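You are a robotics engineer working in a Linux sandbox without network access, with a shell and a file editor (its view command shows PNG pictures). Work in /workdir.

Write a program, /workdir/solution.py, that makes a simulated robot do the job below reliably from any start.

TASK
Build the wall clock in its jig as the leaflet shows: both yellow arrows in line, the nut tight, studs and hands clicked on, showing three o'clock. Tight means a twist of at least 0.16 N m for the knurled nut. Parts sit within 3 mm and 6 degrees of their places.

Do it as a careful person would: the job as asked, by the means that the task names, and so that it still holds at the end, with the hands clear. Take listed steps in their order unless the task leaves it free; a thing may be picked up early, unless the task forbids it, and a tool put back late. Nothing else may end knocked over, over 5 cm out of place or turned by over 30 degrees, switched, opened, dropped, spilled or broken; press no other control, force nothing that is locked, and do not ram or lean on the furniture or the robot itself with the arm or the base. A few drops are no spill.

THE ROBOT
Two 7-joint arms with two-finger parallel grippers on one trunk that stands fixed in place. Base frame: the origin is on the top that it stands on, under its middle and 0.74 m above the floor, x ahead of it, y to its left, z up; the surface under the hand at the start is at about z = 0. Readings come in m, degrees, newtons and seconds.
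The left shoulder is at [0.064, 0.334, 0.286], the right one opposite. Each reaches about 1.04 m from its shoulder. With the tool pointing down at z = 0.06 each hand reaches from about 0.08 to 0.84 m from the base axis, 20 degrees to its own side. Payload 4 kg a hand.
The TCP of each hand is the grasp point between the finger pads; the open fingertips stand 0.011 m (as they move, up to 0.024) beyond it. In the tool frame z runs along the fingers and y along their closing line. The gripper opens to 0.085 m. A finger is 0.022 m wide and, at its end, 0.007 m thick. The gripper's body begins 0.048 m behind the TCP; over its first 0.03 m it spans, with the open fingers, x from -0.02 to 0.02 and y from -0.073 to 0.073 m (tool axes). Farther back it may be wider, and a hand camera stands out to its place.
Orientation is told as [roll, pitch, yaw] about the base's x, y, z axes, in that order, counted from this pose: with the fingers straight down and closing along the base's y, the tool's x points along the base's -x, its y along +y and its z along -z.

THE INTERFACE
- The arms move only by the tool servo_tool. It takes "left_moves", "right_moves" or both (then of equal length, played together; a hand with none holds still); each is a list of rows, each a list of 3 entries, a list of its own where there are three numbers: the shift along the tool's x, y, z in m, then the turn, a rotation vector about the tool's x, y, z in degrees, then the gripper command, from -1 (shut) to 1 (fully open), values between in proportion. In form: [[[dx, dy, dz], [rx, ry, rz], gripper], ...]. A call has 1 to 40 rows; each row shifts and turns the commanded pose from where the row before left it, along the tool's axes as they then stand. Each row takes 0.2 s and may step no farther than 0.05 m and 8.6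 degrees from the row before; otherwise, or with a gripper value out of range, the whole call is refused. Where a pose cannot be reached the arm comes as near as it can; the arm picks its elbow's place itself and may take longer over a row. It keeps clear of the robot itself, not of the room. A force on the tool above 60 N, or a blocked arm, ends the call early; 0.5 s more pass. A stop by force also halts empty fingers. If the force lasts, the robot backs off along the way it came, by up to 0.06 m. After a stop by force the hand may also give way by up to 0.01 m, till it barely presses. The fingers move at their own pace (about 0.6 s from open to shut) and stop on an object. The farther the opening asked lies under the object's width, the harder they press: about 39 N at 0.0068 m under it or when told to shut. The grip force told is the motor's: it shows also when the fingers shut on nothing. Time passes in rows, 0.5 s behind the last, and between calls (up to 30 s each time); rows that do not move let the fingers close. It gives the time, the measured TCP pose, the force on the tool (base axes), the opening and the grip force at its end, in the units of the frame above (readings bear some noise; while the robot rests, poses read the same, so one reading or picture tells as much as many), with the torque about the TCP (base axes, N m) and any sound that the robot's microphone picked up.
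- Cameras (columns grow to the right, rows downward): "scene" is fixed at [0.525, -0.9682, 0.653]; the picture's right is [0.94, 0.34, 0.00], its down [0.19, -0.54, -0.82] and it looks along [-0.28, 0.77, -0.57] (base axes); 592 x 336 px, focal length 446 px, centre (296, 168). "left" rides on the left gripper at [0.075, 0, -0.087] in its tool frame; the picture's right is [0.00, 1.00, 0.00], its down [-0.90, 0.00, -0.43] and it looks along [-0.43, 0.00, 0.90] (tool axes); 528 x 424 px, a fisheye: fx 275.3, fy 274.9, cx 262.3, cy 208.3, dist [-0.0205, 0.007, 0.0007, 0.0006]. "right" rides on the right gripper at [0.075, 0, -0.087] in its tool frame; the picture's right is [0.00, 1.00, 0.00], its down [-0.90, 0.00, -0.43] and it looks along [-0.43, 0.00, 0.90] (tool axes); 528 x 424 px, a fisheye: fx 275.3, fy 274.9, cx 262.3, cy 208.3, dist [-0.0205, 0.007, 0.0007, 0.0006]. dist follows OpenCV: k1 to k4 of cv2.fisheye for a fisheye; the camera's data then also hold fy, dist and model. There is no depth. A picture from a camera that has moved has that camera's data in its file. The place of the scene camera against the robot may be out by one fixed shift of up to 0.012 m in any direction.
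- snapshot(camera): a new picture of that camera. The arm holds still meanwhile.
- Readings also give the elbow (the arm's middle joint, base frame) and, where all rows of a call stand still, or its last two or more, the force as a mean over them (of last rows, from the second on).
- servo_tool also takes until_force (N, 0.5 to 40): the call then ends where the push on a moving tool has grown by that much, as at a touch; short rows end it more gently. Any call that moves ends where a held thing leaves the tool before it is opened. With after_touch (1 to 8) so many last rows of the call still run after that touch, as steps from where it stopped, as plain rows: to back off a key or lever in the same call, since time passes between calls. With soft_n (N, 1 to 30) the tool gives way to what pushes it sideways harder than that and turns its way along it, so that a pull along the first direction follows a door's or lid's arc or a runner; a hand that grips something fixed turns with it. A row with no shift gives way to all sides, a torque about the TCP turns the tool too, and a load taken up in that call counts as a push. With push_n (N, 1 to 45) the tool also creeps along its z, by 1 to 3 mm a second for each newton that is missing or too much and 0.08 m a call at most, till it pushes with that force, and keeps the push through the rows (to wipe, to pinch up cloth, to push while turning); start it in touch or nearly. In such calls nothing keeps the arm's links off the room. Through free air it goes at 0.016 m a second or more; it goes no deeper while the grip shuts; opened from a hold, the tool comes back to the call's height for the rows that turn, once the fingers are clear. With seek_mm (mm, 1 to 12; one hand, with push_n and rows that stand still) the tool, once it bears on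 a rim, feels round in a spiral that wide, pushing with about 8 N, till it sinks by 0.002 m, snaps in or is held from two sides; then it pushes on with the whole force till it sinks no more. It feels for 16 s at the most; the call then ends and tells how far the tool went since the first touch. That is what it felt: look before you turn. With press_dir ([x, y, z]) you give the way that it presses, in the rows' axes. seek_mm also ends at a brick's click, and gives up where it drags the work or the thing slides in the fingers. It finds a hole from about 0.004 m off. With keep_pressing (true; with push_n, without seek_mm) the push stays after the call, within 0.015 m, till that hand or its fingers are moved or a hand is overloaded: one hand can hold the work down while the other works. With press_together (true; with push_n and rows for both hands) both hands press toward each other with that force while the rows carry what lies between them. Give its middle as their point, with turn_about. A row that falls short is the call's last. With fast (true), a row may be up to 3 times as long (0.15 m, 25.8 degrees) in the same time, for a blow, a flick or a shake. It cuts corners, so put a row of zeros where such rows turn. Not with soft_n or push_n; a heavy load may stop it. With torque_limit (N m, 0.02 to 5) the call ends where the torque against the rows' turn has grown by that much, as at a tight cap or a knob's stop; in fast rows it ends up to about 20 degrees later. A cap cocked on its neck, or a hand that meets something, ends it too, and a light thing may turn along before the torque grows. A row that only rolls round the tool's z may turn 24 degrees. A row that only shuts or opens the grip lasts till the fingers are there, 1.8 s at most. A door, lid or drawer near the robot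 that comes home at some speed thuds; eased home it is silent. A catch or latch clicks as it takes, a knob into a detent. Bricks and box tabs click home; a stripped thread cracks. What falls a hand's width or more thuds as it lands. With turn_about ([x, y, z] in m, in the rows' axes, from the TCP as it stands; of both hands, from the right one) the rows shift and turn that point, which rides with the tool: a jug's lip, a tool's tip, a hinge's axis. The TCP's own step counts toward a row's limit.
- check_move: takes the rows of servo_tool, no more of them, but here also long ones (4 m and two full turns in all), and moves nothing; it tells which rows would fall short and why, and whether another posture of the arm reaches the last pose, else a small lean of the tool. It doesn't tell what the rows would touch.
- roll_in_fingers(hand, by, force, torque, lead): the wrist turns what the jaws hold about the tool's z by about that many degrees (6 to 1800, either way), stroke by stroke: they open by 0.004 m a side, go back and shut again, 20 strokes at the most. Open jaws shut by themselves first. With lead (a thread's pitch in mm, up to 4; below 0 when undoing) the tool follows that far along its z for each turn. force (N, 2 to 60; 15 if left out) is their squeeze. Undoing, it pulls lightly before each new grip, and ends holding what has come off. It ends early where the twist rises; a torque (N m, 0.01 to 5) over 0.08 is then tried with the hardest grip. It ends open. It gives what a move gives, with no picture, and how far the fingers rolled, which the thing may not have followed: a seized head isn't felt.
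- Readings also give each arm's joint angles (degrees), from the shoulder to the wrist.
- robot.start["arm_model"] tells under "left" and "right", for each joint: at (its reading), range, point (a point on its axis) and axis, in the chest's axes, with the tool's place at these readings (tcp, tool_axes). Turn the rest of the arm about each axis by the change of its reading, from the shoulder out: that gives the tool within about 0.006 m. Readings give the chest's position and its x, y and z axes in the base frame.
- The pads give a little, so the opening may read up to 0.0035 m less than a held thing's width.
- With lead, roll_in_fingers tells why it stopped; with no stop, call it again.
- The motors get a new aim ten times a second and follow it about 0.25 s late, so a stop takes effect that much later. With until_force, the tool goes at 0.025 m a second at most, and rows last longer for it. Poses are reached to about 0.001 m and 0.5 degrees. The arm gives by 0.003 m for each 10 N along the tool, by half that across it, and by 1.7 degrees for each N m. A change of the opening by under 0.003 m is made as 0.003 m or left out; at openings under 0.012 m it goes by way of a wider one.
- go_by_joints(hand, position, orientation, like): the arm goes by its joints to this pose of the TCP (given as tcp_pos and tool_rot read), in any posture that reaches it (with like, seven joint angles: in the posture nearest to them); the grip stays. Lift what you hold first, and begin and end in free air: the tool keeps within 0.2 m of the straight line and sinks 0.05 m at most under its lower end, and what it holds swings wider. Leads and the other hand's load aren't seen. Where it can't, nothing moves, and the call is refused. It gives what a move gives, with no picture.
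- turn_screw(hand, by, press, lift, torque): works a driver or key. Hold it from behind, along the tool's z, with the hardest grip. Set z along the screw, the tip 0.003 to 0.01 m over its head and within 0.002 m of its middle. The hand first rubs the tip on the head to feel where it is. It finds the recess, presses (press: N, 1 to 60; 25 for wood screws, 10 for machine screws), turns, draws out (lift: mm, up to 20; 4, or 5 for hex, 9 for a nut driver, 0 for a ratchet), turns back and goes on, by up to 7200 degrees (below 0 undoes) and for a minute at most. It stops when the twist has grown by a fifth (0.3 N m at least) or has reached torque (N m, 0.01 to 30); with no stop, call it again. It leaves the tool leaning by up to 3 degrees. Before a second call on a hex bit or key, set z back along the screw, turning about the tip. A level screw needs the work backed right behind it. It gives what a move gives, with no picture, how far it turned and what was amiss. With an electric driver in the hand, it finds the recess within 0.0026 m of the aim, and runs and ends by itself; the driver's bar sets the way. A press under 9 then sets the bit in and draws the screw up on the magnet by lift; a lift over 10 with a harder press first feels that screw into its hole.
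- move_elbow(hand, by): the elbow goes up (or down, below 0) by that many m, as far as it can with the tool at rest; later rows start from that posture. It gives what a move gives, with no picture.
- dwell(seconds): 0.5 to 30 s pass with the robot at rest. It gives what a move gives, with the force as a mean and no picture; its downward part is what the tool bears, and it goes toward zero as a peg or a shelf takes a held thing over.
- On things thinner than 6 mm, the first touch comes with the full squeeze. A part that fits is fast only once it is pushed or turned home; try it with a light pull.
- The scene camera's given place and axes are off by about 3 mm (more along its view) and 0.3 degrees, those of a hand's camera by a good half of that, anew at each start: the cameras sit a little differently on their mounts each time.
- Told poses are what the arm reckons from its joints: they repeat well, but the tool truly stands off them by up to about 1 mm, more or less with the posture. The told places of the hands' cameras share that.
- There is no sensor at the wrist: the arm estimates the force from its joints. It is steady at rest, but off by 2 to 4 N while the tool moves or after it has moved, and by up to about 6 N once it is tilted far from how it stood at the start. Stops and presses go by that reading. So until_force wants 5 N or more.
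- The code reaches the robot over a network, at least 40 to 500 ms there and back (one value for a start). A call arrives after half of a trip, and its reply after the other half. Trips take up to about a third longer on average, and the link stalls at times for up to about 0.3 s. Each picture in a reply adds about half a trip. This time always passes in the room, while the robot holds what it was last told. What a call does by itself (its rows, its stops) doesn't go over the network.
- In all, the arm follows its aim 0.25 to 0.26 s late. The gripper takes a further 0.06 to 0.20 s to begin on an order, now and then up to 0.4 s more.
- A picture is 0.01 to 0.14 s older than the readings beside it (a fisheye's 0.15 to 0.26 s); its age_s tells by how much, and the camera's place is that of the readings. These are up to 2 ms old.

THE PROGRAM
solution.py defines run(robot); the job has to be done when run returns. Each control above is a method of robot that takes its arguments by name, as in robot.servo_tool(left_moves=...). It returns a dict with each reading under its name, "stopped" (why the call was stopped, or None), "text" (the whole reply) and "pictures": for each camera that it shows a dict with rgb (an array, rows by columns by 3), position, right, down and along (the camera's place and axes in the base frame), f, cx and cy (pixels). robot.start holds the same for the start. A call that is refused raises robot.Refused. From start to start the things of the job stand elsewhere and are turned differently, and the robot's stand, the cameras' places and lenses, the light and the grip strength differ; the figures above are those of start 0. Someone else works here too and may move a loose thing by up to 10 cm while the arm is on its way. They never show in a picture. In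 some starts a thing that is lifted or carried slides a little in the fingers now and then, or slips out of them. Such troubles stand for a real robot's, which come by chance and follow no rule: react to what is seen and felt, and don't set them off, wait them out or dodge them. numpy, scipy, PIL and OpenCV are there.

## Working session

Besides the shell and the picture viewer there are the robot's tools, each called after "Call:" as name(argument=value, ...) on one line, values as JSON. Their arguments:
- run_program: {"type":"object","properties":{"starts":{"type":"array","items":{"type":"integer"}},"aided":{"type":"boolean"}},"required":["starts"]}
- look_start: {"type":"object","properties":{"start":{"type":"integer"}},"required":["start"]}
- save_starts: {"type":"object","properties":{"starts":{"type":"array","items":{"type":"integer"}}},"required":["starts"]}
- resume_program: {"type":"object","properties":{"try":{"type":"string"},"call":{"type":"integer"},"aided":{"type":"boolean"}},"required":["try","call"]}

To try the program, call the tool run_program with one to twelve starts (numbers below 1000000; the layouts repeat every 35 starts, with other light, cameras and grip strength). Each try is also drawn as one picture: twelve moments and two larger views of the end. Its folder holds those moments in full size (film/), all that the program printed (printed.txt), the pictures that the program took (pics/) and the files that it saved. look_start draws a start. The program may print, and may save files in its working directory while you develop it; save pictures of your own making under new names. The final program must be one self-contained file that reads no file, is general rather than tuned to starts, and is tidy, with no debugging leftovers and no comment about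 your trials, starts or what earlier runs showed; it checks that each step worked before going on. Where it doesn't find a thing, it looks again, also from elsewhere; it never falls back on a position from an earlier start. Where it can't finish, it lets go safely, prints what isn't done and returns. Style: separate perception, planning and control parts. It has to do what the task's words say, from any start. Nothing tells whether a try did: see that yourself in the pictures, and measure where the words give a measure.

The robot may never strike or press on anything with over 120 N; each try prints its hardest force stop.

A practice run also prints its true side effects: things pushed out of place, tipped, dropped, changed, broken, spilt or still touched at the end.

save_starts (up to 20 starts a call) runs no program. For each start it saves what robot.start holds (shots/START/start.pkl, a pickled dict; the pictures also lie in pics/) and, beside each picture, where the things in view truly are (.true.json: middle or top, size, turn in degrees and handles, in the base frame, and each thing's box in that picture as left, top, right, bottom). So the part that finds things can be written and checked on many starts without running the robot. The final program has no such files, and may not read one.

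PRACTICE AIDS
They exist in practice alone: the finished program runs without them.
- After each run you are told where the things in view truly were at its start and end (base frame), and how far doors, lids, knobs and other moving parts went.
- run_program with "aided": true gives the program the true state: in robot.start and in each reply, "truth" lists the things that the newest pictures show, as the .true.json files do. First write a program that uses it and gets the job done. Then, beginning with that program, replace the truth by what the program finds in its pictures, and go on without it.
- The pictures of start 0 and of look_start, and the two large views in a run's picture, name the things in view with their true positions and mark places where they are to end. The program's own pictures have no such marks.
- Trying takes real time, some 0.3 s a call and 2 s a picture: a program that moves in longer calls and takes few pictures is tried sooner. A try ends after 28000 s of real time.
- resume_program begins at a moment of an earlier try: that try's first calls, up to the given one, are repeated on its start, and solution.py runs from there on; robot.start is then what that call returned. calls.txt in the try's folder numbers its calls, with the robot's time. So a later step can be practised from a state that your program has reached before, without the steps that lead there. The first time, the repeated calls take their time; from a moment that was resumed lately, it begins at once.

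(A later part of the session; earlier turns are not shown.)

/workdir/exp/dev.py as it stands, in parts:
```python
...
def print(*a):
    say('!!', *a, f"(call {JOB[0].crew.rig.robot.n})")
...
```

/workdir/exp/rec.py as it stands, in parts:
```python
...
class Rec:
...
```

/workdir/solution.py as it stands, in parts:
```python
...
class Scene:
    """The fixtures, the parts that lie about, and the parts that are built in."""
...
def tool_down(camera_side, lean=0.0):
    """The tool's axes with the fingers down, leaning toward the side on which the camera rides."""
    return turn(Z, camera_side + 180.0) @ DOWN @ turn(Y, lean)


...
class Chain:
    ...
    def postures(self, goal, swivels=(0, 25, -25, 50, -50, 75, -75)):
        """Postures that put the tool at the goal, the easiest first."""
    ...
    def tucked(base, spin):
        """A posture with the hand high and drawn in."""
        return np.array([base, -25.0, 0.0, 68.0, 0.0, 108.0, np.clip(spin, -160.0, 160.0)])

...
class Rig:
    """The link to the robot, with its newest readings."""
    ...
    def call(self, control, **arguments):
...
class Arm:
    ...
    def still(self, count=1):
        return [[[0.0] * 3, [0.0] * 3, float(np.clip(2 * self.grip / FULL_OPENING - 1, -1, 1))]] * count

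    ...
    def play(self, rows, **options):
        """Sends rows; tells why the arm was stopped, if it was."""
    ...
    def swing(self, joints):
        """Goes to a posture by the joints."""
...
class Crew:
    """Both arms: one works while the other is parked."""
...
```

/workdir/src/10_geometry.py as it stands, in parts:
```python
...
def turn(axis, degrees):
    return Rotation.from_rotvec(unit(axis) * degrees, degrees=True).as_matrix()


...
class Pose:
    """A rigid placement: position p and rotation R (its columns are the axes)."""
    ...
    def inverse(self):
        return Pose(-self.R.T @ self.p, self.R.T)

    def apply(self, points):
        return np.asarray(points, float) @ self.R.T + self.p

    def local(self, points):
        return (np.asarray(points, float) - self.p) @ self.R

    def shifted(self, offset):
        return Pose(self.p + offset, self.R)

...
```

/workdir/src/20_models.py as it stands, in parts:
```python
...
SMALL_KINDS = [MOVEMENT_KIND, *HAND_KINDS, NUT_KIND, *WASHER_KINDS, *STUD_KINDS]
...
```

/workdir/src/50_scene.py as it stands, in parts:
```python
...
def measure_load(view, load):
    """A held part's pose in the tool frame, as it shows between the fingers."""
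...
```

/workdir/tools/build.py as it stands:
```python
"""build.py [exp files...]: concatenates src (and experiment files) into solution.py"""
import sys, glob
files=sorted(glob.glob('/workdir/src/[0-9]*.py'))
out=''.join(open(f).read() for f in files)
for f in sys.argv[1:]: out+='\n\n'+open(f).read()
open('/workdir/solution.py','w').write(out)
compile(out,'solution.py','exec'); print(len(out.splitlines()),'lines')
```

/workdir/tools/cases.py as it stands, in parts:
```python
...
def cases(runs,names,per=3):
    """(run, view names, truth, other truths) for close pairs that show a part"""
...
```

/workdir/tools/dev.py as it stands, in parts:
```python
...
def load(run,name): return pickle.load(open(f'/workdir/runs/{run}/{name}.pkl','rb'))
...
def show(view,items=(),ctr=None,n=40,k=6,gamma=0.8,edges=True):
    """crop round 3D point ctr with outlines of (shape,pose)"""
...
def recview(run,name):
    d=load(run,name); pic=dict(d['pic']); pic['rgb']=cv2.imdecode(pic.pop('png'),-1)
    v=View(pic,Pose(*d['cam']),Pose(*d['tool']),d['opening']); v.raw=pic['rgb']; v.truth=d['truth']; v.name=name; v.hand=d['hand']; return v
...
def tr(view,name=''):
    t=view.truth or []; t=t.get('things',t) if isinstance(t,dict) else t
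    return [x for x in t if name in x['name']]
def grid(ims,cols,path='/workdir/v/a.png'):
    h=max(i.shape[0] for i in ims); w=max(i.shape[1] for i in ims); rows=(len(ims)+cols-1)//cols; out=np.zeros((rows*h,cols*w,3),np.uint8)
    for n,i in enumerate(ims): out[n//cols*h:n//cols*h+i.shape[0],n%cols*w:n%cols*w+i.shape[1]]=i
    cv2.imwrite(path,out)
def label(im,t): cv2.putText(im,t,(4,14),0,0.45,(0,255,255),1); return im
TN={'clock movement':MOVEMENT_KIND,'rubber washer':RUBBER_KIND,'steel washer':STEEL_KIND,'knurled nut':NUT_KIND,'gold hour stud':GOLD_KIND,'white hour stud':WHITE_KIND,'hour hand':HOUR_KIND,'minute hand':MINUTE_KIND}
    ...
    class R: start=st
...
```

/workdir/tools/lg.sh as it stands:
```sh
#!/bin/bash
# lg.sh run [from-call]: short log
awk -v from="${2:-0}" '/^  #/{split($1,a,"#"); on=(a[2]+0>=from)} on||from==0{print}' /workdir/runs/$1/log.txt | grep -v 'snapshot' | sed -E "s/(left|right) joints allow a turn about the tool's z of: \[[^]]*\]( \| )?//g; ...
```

```bash
cd /workdir; tools/lg.sh 023_start7 250 260 | head -40; echo; tools/lg.sh 023_start0 196 260 | head -24
```

```text
 #250 {} t=477.6 l n=1 p=[ 324.7 -128.8 116.3] r=[-0.2, -0.4, 135.0] F=[-5.2, 1.4, -1.4] w=0.0381 
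 #251 {} t=480.1 l n=8 p=[ 356.1 -302.1 84.4] r=[-0.1, -0.2, 173.7] F=[-2.9, 3.2, -1.0] w=0.0381 
 #252 dwell {'seconds': 0.5} t=481.3 
> confirm v0253 True rubber washer@[ -99.5 -145.4 18.1] tilt 0 yaw 174.4 tr 0.66 cpu 0.0
 #254 {} t=482.6 l n=1 p=[ 356.1 -302.8 54.4] r=[0.2, 0.0, 173.6] F=[-3.0, 2.1, 0.0] w=0.0381 
 #255 {'until_force': 8.0} t=484.4 l n=5 p=[ 355.9 -299.8 37.4] r=[0.1, 0.0, 174.1] F=[-2.7, 3.0, -0.7] w=0.0381 
 #256 {} t=485.5 l n=1 p=[ 355.8 -300.1 37.7] r=[0.1, 0.0, 174.1] F=[-3.0, 2.3, -0.8] w=0.0253 
 #257 {} t=486.7 l n=2 p=[ 356.6 -299.6 87.5] r=[-0.1, -0.1, 174.2] F=[-3.4, 1.5, -3.7] w=0.0253 
 #258 {} t=489.1 l n=8 p=[ 323.3 -130.6 131.3] r=[0.4, -0.3, -159.3] F=[-2.9, 2.1, -0.4] w=0.0253 
 #259 dwell {'seconds': 0.5} t=490.3 
> load v0260 rubber washer score 0.43 shift [-1.8 -0.2 0. ] turn [ 0. 0.5 -0.1]
> refit v0260 True movement@[ 0.3 -2. 40.4] tilt 0 yaw 2.9 tr 1.00 cpu 0.0
 #261 {} t=492.1 l n=3 p=[ 326.8 -129.7 113.8] r=[0.2, -0.8, -159.4] F=[-3.1, 5.3, 1.0] w=0.0253 
 #262 {'until_force': 6.0} t=496.0 l n=17 p=[ 326.4 -129.3 82.5] r=[0.0, -0.3, -159.4] F=[-5.2, 1.4, 1.6] w=0.0235 stopped in row 17 (left hand): the held thing left the tool; the commanded pose is now the measured one
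 TEXT stopped in row 17 (left hand): the held thing left the tool; the commanded pose is now the measured one
!! Setback: the rubber washer slipped out of the fingers. (call 262)
 #263 {} t=497.1 l n=2 p=[ 326.3 -129.5 113. ] r=[0.2, -0.3, -159.4] F=[-2.3, 2.8, -2.0] w=0.0235 
== rubber washer t=497 call 263
 #264 {} t=499.0 l n=5 p=[ 313.7 -197.2 148.7] r=[-0.2, -0.2, -159.4] F=[-2.4, 2.7, -1.4] w=0.0235 
 #265 dwell {'seconds': 0.5} t=500.3 
 #267 {} t=502.2 l n=4 p=[271.7 -85.1 150.1] r=[0.1, -0.2, -159.5] F=[-4.3, 1.9, -1.0] w=0.0235 
 #268 dwell {'seconds': 0.5} t=503.4 
> stock ['v0266', 'v0269'] at [ 0.2 -1.8 61.6]: cpu 1.8
> search rubber washer missing 1 spared 0
 #270 {} t=507.8 l n=7 p=[ 367.2 -178.8 244.1] r=[-0.2, -0.2, -159.5] F=[-2.1, 3.7, -2.5] w=0.0235 
 #271 dwell {'seconds': 0.5} t=509.0 
 #273 {} t=511.8 l n=7 p=[ 216.6 -179.1 242.5] r=[0.2, 0.5, -159.2] F=[-1.7, 1.7, 0.9] w=0.0235 
 #274 dwell {'seconds': 0.5} t=513.0 
 #276 {} t=515.3 l n=4 p=[ 244.5 -208.6 243.9] r=[-0.2, -0.1, -159.3] F=[-4.4, 1.8, -3.1] w=0.0235 
 #277 dwell {'seconds': 0.5} t=516.5 
 #279 go_by_joints {} t=519.8 l n=0 p=[405.2 61.1 487.4] r=[13.5, -2.1, -129.0] F=[-2.3, -0.2, -2.7] w=0.0235 
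 #280 go_by_joints {} t=522.5 l n=0 p=[247. 328.9 626.5] r=[29.2, 1.8, -93.3] F=[-1.7, 2.2, -1.1] w=0.0235 
 #281 {} t=526.5 r n=16 p=[ 512.5 -179. 243.9] r=[0.2, 0.3, 48.8] F=[0.3, 0.6, -0.1] w=0.0851 
 #282 dwell {'seconds': 0.5} t=527.7 
 #284 go_by_joints {} t=532.4 r n=0 p=[184.9 210.9 243.5] r=[0.0, 0.1, 138.7] F=[1.4, -0.7, -0.6] w=0.0851 
 #285 dwell {'seconds': 0.5} t=533.6 
 #287 go_by_joints {} t=537.0 r n=0 p=[386.5 -49. 484.9] r=[-12.2, -6.1, 103.1] F=[1.4, 2.4, 0.1] w=0.0851 
 #288 go_by_joints {} t=539.6 r n=0 p=[ 246.6 -328.7 626.3] r=[-26.1, -13.3, 64.6] F=[3.0, 2.2, -1.4] w=0.0851 
 #289 go_by_joints {} t=542.8 l n=0 p=[353.2 24.5 444.4] r=[17.3, 17.4, 179.2] F=[-1.8, 0.7, -2.5] w=0.0235 
 #290 go_by_joints {} t=545.9 l n=0 p=[ 38.1 -160.9 189.5] r=[0.0, 20.0, 86.7] F=[0.1, 2.2, -2.0] w=0.0235 

 #196 {} t=381.9 l n=13 p=[ 356.3 -303.3 85.6] r=[-0.2, -0.1, 95.6] F=[1.6, 2.2, 1.5] w=0.0381 
 #197 dwell {'seconds': 0.5} t=383.1 
> confirm v0198 True rubber washer@[ -99.6 -144.6 18.5] tilt 7 yaw -128.8 tr 0.70 cpu 0.0
 #199 {} t=385.1 l n=1 p=[ 355.5 -302.3 52.8] r=[0.2, 0.0, 96.4] F=[-2.3, 2.1, 0.1] w=0.0381 
 #200 {'until_force': 8.0} t=386.7 l n=5 p=[ 355.6 -301.4 40. ] r=[0.2, -0.1, 96.4] F=[-0.5, 2.0, 3.0] w=0.0381 
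 #201 {} t=387.8 l n=1 p=[ 356.3 -301.9 41.2] r=[0.2, 0.0, 96.4] F=[0.0, 2.7, 3.1] w=0.0261 
 #202 {} t=389.6 l n=2 p=[ 356.2 -301.3 89.1] r=[0.2, -0.1, 96.4] F=[0.1, 2.3, 0.0] w=0.0261 
 #203 {} t=392.1 l n=8 p=[ 324. -126.9 131.7] r=[0.2, 7.9, 84.8] F=[0.0, 0.3, 0.1] w=0.0261 
 #204 dwell {'seconds': 0.5} t=393.3 
> load v0205 rubber washer score 0.36 shift [-0.2 -0. 0.1] turn [-0. 1.8 -0.1]
> refit v0205 True movement@[-0.9 -0.6 40.9] tilt 0 yaw -0.1 tr 1.00 cpu 0.0
 #206 {} t=394.9 l n=3 p=[ 324.7 -127.9 117.2] r=[-0.2, 5.6, 84.8] F=[1.8, 0.8, 1.8] w=0.0261 
 #207 {'until_force': 6.0} t=398.1 l n=18 p=[ 324.5 -127.9 97.4] r=[-0.1, 5.6, 84.8] F=[0.2, 1.0, 0.6] w=0.0261 STOP13
 #208 {} t=399.4 l n=3 p=[ 324.1 -129.5 99.4] r=[-0.2, 5.6, 84.8] F=[0.1, 0.6, 0.0] w=0.0261 
 #209 {'until_force': 6.0} t=401.0 l n=9 p=[ 324.2 -129.4 97.4] r=[-0.1, 5.6, 84.8] F=[-0.7, 1.1, -0.9] w=0.0255 STOP5
 #210 {} t=402.2 l n=3 p=[ 324.5 -127.3 99.5] r=[-0.2, 5.6, 84.8] F=[0.5, 1.9, -1.5] w=0.0255 
 #211 {'until_force': 6.0} t=404.7 l n=9 p=[ 324.6 -126.9 82.9] r=[0.0, 5.2, 84.8] F=[-1.0, 0.8, 1.1] w=0.0255 
 #212 {} t=405.8 l n=1 p=[ 324. -127. 81.8] r=[0.3, 5.3, 84.8] F=[-0.1, 2.2, 0.7] w=0.0381 
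 #213 {} t=407.0 l n=3 p=[ 324.6 -124.8 127.9] r=[0.3, 5.4, 84.8] F=[-0.3, -0.1, -1.4] w=0.0381 
 #214 dwell {'seconds': 0.5} t=408.2 
> refit v0215 True movement@[-0.9 -0.7 40.7] tilt 0 yaw 0.6 tr 1.00 cpu 0.0
> onseat v0215 rubber washer score 0.73 off [0.3 0.1 3.5] yaw -0.5 cpu 0.2
> finish rubber washer@[-0.6 -0.6 60.2] tilt 0 yaw 36.0 tr 1.00
 #216 {} t=409.9 l n=1 p=[ 324.6 -125.1 127.6] r=[0.3, 5.3, 84.8] F=[0.1, 0.0, -1.0] w=0.0141 
```

```bash
cd /workdir; cat > tools/loads.py <<'EOF'
exec(open('/workdir/tools/cases.py').read())
import re
for f in sorted(glob.glob('/workdir/src/[7-9]*.py')): exec(compile(open(f).read(),f,'exec'))
def load_cases(runs):
    for r in runs:
        for l in open(f'runs/{r}/log.txt'):
            m=re.match(r'> load (v\d+) (.*) score (\S+) shift (\[.*?\])',l)
            if m: yield r,m[1],[k for k in SMALL_KINDS if k.name==m[2]][0],m[3],m[4]
if __name__=='__main__':
  ims=[]
  for r,n,k,s,sh in load_cases(sys.argv[1:]):
    v=recview(r,n); T=[t for t in tr(v) if TN.get(t['name']) is k]
    T=sorted(T,key=lambda t:np.linalg.norm(t['centre']-v.tool.p))
    if not T or np.linalg.norm(T[0]['centre']-v.tool.p)>0.05: print(r,n,k.name,'no truth',s,sh); continue
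    t=T[0]; c=np.array(t['centre'])
    pose=Pose(c,turn(Z,t['yaw']+90)); pose=pose.shifted(-pose.R@k.middle)
    class L: kind=k
    L.pose=v.tool.inverse()@pose.shifted(v.tool.R[:,0]*0.0012)
    f=measure_load(v,L)
    print(r[4:],n,k.name,'old',s,sh,'true',np.round(v.tool.local(c)*1000,1),'tilt',t['tilt'],'new %.2f'%f.score,np.round((f.pose.apply(k.middle)-v.tool.local(c))*1000,1))
    ims.append(label(show(v,[(k.shape,v.tool@f.pose)],c,44,3),n))
  grid(ims,5)
EOF
OMP_NUM_THREADS=1 python3 tools/loads.py 023_start2 023_start0 023_start7; sed -n 72,152p src/30_camera.py
```

```text
start2 v0222 movement old 0.63 [-1.3  0.   0.4] true [-8.   0.3  2.5] tilt 0 new 0.14 [ 0.  -0.2  0. ]
start2 v0243 rubber washer old 0.72 [-0.7 -0.1  0.1] true [ 0.1 -0.3 20.3] tilt 1 new 0.71 [-0.2  0.1  0.1]
start2 v0331 steel washer old 0.57 [-1.2  0.   0. ] true [ 0.  -0.5 18.6] tilt 3 new 0.57 [-1.   0.4  0. ]
start2 v0350 knurled nut old 0.09 [-1.2 -0.1 -0. ] true [-8.5  0.7 21.1] tilt 24 new 0.00 [ 1.4 -0.4 -0. ]
start2 v0401 gold stud old 0.38 [-0.2 -0.   0.1] true [-0.3 -0.8 24.8] tilt 1 new 0.23 [0.5 0.5 0.1]
start2 v0453 gold stud old 0.08 [0.1 0.  0.1] true [ 1.4  0.3 23.4] tilt 2 new 0.40 [ 0.1 -0.   0.1]
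start0 v0188 movement old 0.67 [-0.7 -0.   0.1] true [-9.1  0.2  1.8] tilt 0 new 0.10 [ 0.5 -0.1  0. ]
start0 v0205 rubber washer old 0.36 [-0.2 -0.   0.1] true [ 0.4  0.3 21.1] tilt 8 new 0.41 [ 0.2 -0.5  0.1]
start7 v0243 movement old 0.64 [-0.6  0.1 -0.5] true [ 0.9 -8.8  1.8] tilt 0 new 0.07 [ 1.1 -0.2  0. ]
start7 v0260 rubber washer old 0.43 [-1.8 -0.2  0. ] true [-0.7  0.2 16.9] tilt 14 new 0.43 [ 0.6 -0.1  0. ]
class Edges:
    """A shape's outline at a pose, matched against the colour steps of one picture."""

    def __init__(self, view, shape, pose, reach, screens=(), tint=None):
        points, tangents = shape.outline(pose, view.camera.p)
        seen = view.shows(points, screens) if len(points) else np.zeros(0, bool)
        self.view, self.points, tangents = view, points[seen], tangents[seen]
        if not seen.any():
            self.offsets = self.strength = np.zeros(0)
            self.gradient = np.zeros((0, 3))
            return
        self.pixels = view.project(self.points)
        motion = np.stack([view.project(self.points + axis * 1e-5) - self.pixels for axis in (X, Y, Z)], -1) / 1e-5
        along = unit(np.einsum("ijk,ik->ij", motion, tangents))
        self.normals = along[:, ::-1] * [-1.0, 1.0]
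        self.gradient = np.einsum("ijk,ij->ik", motion, self.normals)
        self._search(along, reach, tint)

    def _search(self, along, reach, tint):
        steps = np.arange(-reach - 1.5, reach + 1.51, 0.5)
        spots = self.pixels[:, None] + steps[:, None] * self.normals[:, None]
        profile = sum(self.view.sample(spots + side * along[:, None]) for side in (-0.7, 0.7)) / 2
        mean = profile.mean(1, keepdims=True)
        step = (profile[:, :-4] - profile[:, 4:]) / (np.linalg.norm(mean, axis=-1, keepdims=True) + 0.12)
        shade = (step * unit(mean)).sum(-1)
        hue = np.linalg.norm(step - shade[..., None] * unit(mean), axis=-1)
        strength = np.hypot(shade, 3.0 * hue)
        if tint is not None:
            tinge = tint(np.log(profile + 0.05))
            strength *= np.clip((tinge[:, :-4] - tinge[:, 4:]) / (0.15 * strength + 1e-6), 0.0, 1.0)
        before, here, after = strength[:, :-2], strength[:, 1:-1], strength[:, 2:]
        places = steps[3:-3]
        level = np.linalg.norm(profile[:, 1:-5] + profile[:, 5:-1], axis=-1) / 2 + 0.12
        merit = here / level * np.exp(-(places / reach) ** 2) * ((here >= before) & (here > after))
        pick = np.arange(len(merit)), merit.argmax(1)
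        bend = np.minimum(before[pick] - 2 * here[pick] + after[pick], -1e-9)
        self.offsets = places[pick[1]] + 0.25 * np.clip((before[pick] - after[pick]) / bend, -1, 1)
        self.strength = here[pick] * (merit[pick] > 0)

    def weights(self, tolerance):
        return np.minimum(self.strength / CLEAR_EDGE, 1.0) ** 2 / (1.0 + (self.offsets / tolerance) ** 2) ** 2

    def rows(self, centre):
        """How the offsets change with a shift of the shape and a turn about the centre."""
        return np.c_[self.gradient, np.cross(self.points - centre, self.gradient)]

    def agreement(self):
        """For each point, how well a clear edge lies on it (0 to 1)."""
        return np.minimum(self.strength / CLEAR_EDGE, 1.0) * np.exp(-0.5 * (self.offsets / 0.7) ** 2)


class Fit:
    """A fitted pose, the share of its outline that the pictures bear out, and the length seen (mm)."""

    def __init__(self, pose, score, length=0.0):
        self.pose, self.score, self.length = pose, score, length


def fit_outline(shape, guess, views, shift=(5, 5, 0.5), swing=(0.1, 0.1, 10), axes=None,
                reaches=(5, 3, 2, 1.5, 1.5), screens=(), tint=None):
    """Moves a shape from a guess until its outline lies on the pictures' edges.

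    shift (mm) and swing (degrees) tell how far the guess may be off along and about the axes.
    """
    axes = np.eye(3) if axes is None else axes
    prior = np.zeros((6, 6))
    prior[:3, :3] = axes @ np.diag((np.array(shift, float) * MM) ** -2) @ axes.T
    prior[3:, 3:] = axes @ np.diag(np.radians(swing) ** -2) @ axes.T
    pose = guess
    for reach in reaches:
        drift = np.r_[pose.p - guess.p, np.radians(turn_vector(pose.R @ guess.R.T))]
        normal, pull = prior.copy(), -prior @ drift
        for view in views:
            edges = Edges(view, shape, pose, reach, screens, tint)
            rows, weights = edges.rows(pose.p), edges.weights(0.6 * reach)
            normal += rows.T @ (rows * weights[:, None])
            pull += rows.T @ (weights * edges.offsets)
        pose = pose.nudged(np.linalg.solve(normal, pull))
    agreement = np.concatenate([Edges(view, shape, pose, 1.5, screens, tint).agreement() for view in views])
    return Fit(pose, float(agreement.mean()) if len(agreement) else 0.0, len(agreement) * shape.spacing)
```

```bash
cd /workdir; ls runs/023_start7 | grep -v '^v0\|^v1\|^state' | head -20; sed -n 250,257p runs/023_start7/calls.txt | cut -c1-400; grep -A1 -E '^  #(250|251|254|255|256) ' runs/023_start7/log.txt | cut -c1-300
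```

```text
calls.txt
film
film.png
log.txt
pics
printed.txt
solution.py
250 477.6 s servo_tool
251 480.1 s servo_tool
252 481.3 s dwell
253 481.6 s snapshot
254 482.6 s servo_tool
255 484.4 s servo_tool
256 485.5 s servo_tool
257 486.7 s servo_tool
  #250 servo_tool {} t=477.6 l n=1 p=[ 324.7 -128.8  116.3] r=[-0.2, -0.4, 135.0] F=[-5.2, 1.4, -1.4] w=0.0381 q=[ 59  41  -1  84   1  56 -16] 
  #251 servo_tool {} t=480.1 l n=8 p=[ 356.1 -302.1   84.4] r=[-0.1, -0.2, 173.7] F=[-2.9, 3.2, -1.0] w=0.0381 q=[ 67  67   8  32  -8  81 -56] 
  #252 dwell {'seconds': 0.5} t=481.3 
--
  #254 servo_tool {} t=482.6 l n=1 p=[ 356.1 -302.8   54.4] r=[0.2, 0.0, 173.6] F=[-3.0, 2.1, 0.0] w=0.0381 q=[ 67  69   8  35  -8  76 -56] 
  #255 servo_tool {'until_force': 8.0} t=484.4 l n=5 p=[ 355.9 -299.8   37.4] r=[0.1, 0.0, 174.1] F=[-2.7, 3.0, -0.7] w=0.0381 q=[ 67  69   8  37  -8  74 -56] 
  #256 servo_tool {} t=485.5 l n=1 p=[ 355.8 -300.1   37.7] r=[0.1, 0.0, 174.1] F=[-3.0, 2.3, -0.8] w=0.0253 q=[ 67  69   8  37  -8  74 -56] 
  #257 servo_tool {} t=486.7 l n=2 p=[ 356.6 -299.6   87.5] r=[-0.1, -0.1, 174.2] F=[-3.4, 1.5, -3.7] w=0.0253 q=[ 67  67   8  33  -8  81 -56] 
```

```bash
cd /workdir; cat > exp/scatter.py <<'EOF'
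def run(robot):
    rec = Rec(robot); scene = Scene(); crew = Crew(Rig(rec), scene); arm = crew.left; out = {}
    crew.right.swing(crew.right.chain.tucked(0, 0))
    for name, place in (('jig', [0.324, -0.129, 0.15]), ('far', [0.356, -0.302, 0.12])):
        goal = Pose(place, tool_down(0 if name == 'far' else 20))
        arm.swing(next(arm.chain.postures(goal)))
        g = arm.still()[0][2]
        def rows(d, n): return [[[0, 0, d / n], [0, 0, 0], g]] * n
        def seq(tag, calls):
            ps = []
            for r, kw in calls:
                if r is None: crew.rig.call('dwell', seconds=0.5)
                else: arm.play(r, **kw)
                ps.append(arm.pose.p * 1000 - np.array(place) * 1000)
            out[name, tag] = np.array(ps)
        seq('still', [(rows(0, 1), {})] * 8)
        seq('fast', [(rows(0.03, 1), {}), (None, {}), (rows(-0.03, 1), {}), (None, {})] * 4)
        seq('slow', [(rows(0.012, 4), {}), (rows(-0.012, 4), {})] * 5)
        seq('feel', [(rows(0.012, 4), dict(until_force=8.0)), (rows(-0.012, 4), {})] * 5)
        seq('tiny', [(rows(0.0004, 1), {}), (rows(-0.0004, 1), {})] * 4)
        seq('grip', [([[[0, 0, 0], [0, 0, 0], s]], {}) for s in (-0.2, 0.2) * 4])
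    pickle.dump(out, open('out.pkl', 'wb'))
EOF
python3 tools/build.py exp/rec.py exp/scatter.py && python3 -c "import ast;ast.parse(open('/workdir/solution.py').read())"
```

```text
2685 lines
```

Call:
run_program(starts=[0], aided=true)

```text
start 0: the program ran to its end; ended at 161 s after 123 calls; force stops 0; side effects: none; picture: runs/024_start0/film.png
truly, at the start (base frame, m): clock movement middle [0.059, -0.157, 0.026], turned -17.0 degrees; rubber washer middle [0.356, -0.302, 0.019], turned -45.0 degrees; poured disc middle [0.214, 0.066, 0.057], turned -20.0 degrees; steel washer middle [0.392, -0.339, 0.019], turned -45.0 degrees; knurled nut middle [0.467, -0.342, 0.012], turned 41.0 degrees; hour hand middle [0.408, -0.296, 0.022], turned -51.0 degrees; minute hand middle [0.471, -0.287, 0.018], turned -135.0 degrees; gold hour stud middle [0.26, -0.408, 0.008], turned -149.0 degrees; white hour stud middle [0.216, -0.215, 0.006], turned -86.0 degrees; white hour stud middle [0.629, -0.381, 0.006], turned 169.0 degrees; gold hour stud middle [0.204, -0.339, 0.008], turned 172.0 degrees; white hour stud middle [0.434, -0.006, 0.006], turned 36.0 degrees; white hour stud middle [0.321, -0.37, 0.006], turned -72.0 degrees; gold hour stud middle [0.687, -0.23, 0.008], turned -142.0 degrees; white hour stud middle [0.691, -0.112, 0.006], turned 11.0 degrees; white hour stud middle [0.574, -0.308, 0.006], turned -75.0 degrees
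truly, at the end (base frame, m): clock movement middle [0.059, -0.157, 0.026], turned -17.0 degrees; rubber washer middle [0.356, -0.302, 0.019], turned -45.0 degrees; poured disc middle [0.214, 0.066, 0.057], turned -20.0 degrees; steel washer middle [0.392, -0.339, 0.019], turned -45.0 degrees; knurled nut middle [0.467, -0.342, 0.012], turned 41.0 degrees; hour hand middle [0.408, -0.296, 0.022], turned -51.0 degrees; minute hand middle [0.471, -0.287, 0.018], turned -135.0 degrees; gold hour stud middle [0.26, -0.408, 0.008], turned -149.0 degrees; white hour stud middle [0.216, -0.215, 0.006], turned -86.0 degrees; white hour stud middle [0.629, -0.381, 0.006], turned 169.0 degrees; gold hour stud middle [0.204, -0.339, 0.008], turned 172.0 degrees; white hour stud middle [0.434, -0.006, 0.006], turned 36.0 degrees; white hour stud middle [0.321, -0.37, 0.006], turned -72.0 degrees; gold hour stud middle [0.687, -0.23, 0.008], turned -142.0 degrees; white hour stud middle [0.691, -0.112, 0.006], turned 11.0 degrees; white hour stud middle [0.574, -0.308, 0.006], turned -75.0 degrees
```

```bash
cd /workdir; python3 -c "
import pickle,numpy as np
np.set_printoptions(suppress=True,precision=1,linewidth=220)
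o=pickle.load(open('runs/024_start0/out.pkl','rb'))
for k,v in o.items():
    v=v.copy(); v[:,2]=(v[:,2]+3)%6-3
    print(k); print(v.T)
"
```

```text
('jig', 'still')
[[ 0.1  0.1  0.1  0.1  0.1  0.1  0.1  0.1]
 [-0.6 -0.6 -0.6 -0.6 -0.6 -0.6 -0.6 -0.6]
 [-0.3 -0.3 -0.3 -0.3 -0.3 -0.3 -0.3 -0.3]]
('jig', 'fast')
[[-0.1 -0.2 -0.4 -0.3 -0.1 -0.4  0.3  0.2  0.1 -0.1 -0.1 -0.3  0.  -0.2 -0.3 -0.1]
 [-0.2  0.   0.   0.  -0.6 -0.2  0.3 -0.1 -0.1  0.  -0.1  0.  -0.3  0.1  0.   0.1]
 [-0.2 -0.1  0.2 -0.3  0.8  0.4 -0.2  0.1  0.3  0.2  0.6  0.   0.5  0.4  0.8  0.1]]
('jig', 'slow')
[[ 0.1 -0.5  0.  -0.1  0.2  0.1  0.2 -0.1  0.4  0.1]
 [-0.4  0.2  0.2  0.   0.   0.  -0.3  0.1 -0.5  0.2]
 [-0.5  0.3 -0.3 -0.4 -0.5 -0.3  0.1 -0.4  0.1  0.2]]
('jig', 'feel')
[[ 0.5  0.   0.3  0.3  0.3  0.4 -0.2  0.6  0.2  0.5]
 [-0.1  0.1 -0.1  0.1  0.3  0.1  0.   0.2  0.4 -0.1]
 [-0.2  0.8  0.   0.5  0.   0.3  0.3  0.3  0.   0.6]]
('jig', 'tiny')
[[ 0.5  0.5  0.5  0.5  0.5  0.5  0.5  0.5]
 [-0.1 -0.1 -0.1 -0.1 -0.1 -0.1 -0.1 -0.1]
 [ 0.2  0.3  0.3  0.3  0.3  0.3  0.3  0.3]]
('jig', 'grip')
[[ 0.5  0.5  0.5  0.5  0.3  0.3  0.3  0.3]
 [-0.1 -0.1  0.   0.   0.   0.   0.   0.1]
 [ 0.2  0.2  0.1  0.1 -0.2 -0.2 -0.3 -0.3]]
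('far', 'still')
[[-0.4 -0.4 -0.4 -0.3 -0.4 -0.4 -0.3 -0.4]
 [ 0.3  0.3  0.3  0.3  0.3  0.3  0.3  0.3]
 [-0.1 -0.1 -0.1 -0.1 -0.1 -0.1 -0.1 -0.1]]
('far', 'fast')
[[-0.4 -0.4 -0.4 -0.2 -0.2 -0.1 -0.4 -0.2 -0.4 -0.3 -0.5 -0.3 -0.4 -0.3 -0.5 -0.3]
 [-0.4 -0.5  0.3  0.   0.2  0.   0.6  0.4  0.  -0.2  0.3  0.1 -0.1 -0.2  0.5  0.3]
 [-0.3 -0.1 -0.4 -0.2 -0.4  0.  -0.7 -0.5 -0.3  0.1 -0.6 -0.4 -0.7 -0.2 -0.6 -0.5]]
('far', 'slow')
[[-0.2 -0.2 -0.1 -0.3  0.1  0.2  0.1  0.   0.1  0.2]
 [-0.1  0.  -0.4 -0.1 -0.5 -0.1  0.   0.  -0.2  0. ]
 [-0.3  0.7 -0.4  0.4 -0.5  0.   0.7  0.  -0.7 -0.1]]
('far', 'feel')
[[ 0.4  0.2  0.1  0.2  0.3  0.2  0.6  0.4  0.2  0.5]
 [-0.1  0.1  0.2  0.2  0.   0.1 -0.1  0.  -0.2  0.1]
 [-0.3  0.3  0.5 -0.2 -0.5  0.2 -0.2  0.3 -0.1  0.7]]
('far', 'tiny')
[[0.3 0.2 0.3 0.3 0.2 0.2 0.3 0.2]
 [0.2 0.2 0.2 0.2 0.2 0.2 0.2 0.2]
 [0.  0.1 0.1 0.1 0.1 0.1 0.1 0.1]]
('far', 'grip')
[[ 0.3  0.3  0.3  0.3  0.3  0.2  0.2  0.2]
 [ 0.2  0.2  0.2  0.3  0.3  0.3  0.3  0.3]
 [ 0.   0.   0.  -0.1 -0.1 -0.2 -0.2 -0.3]]
```

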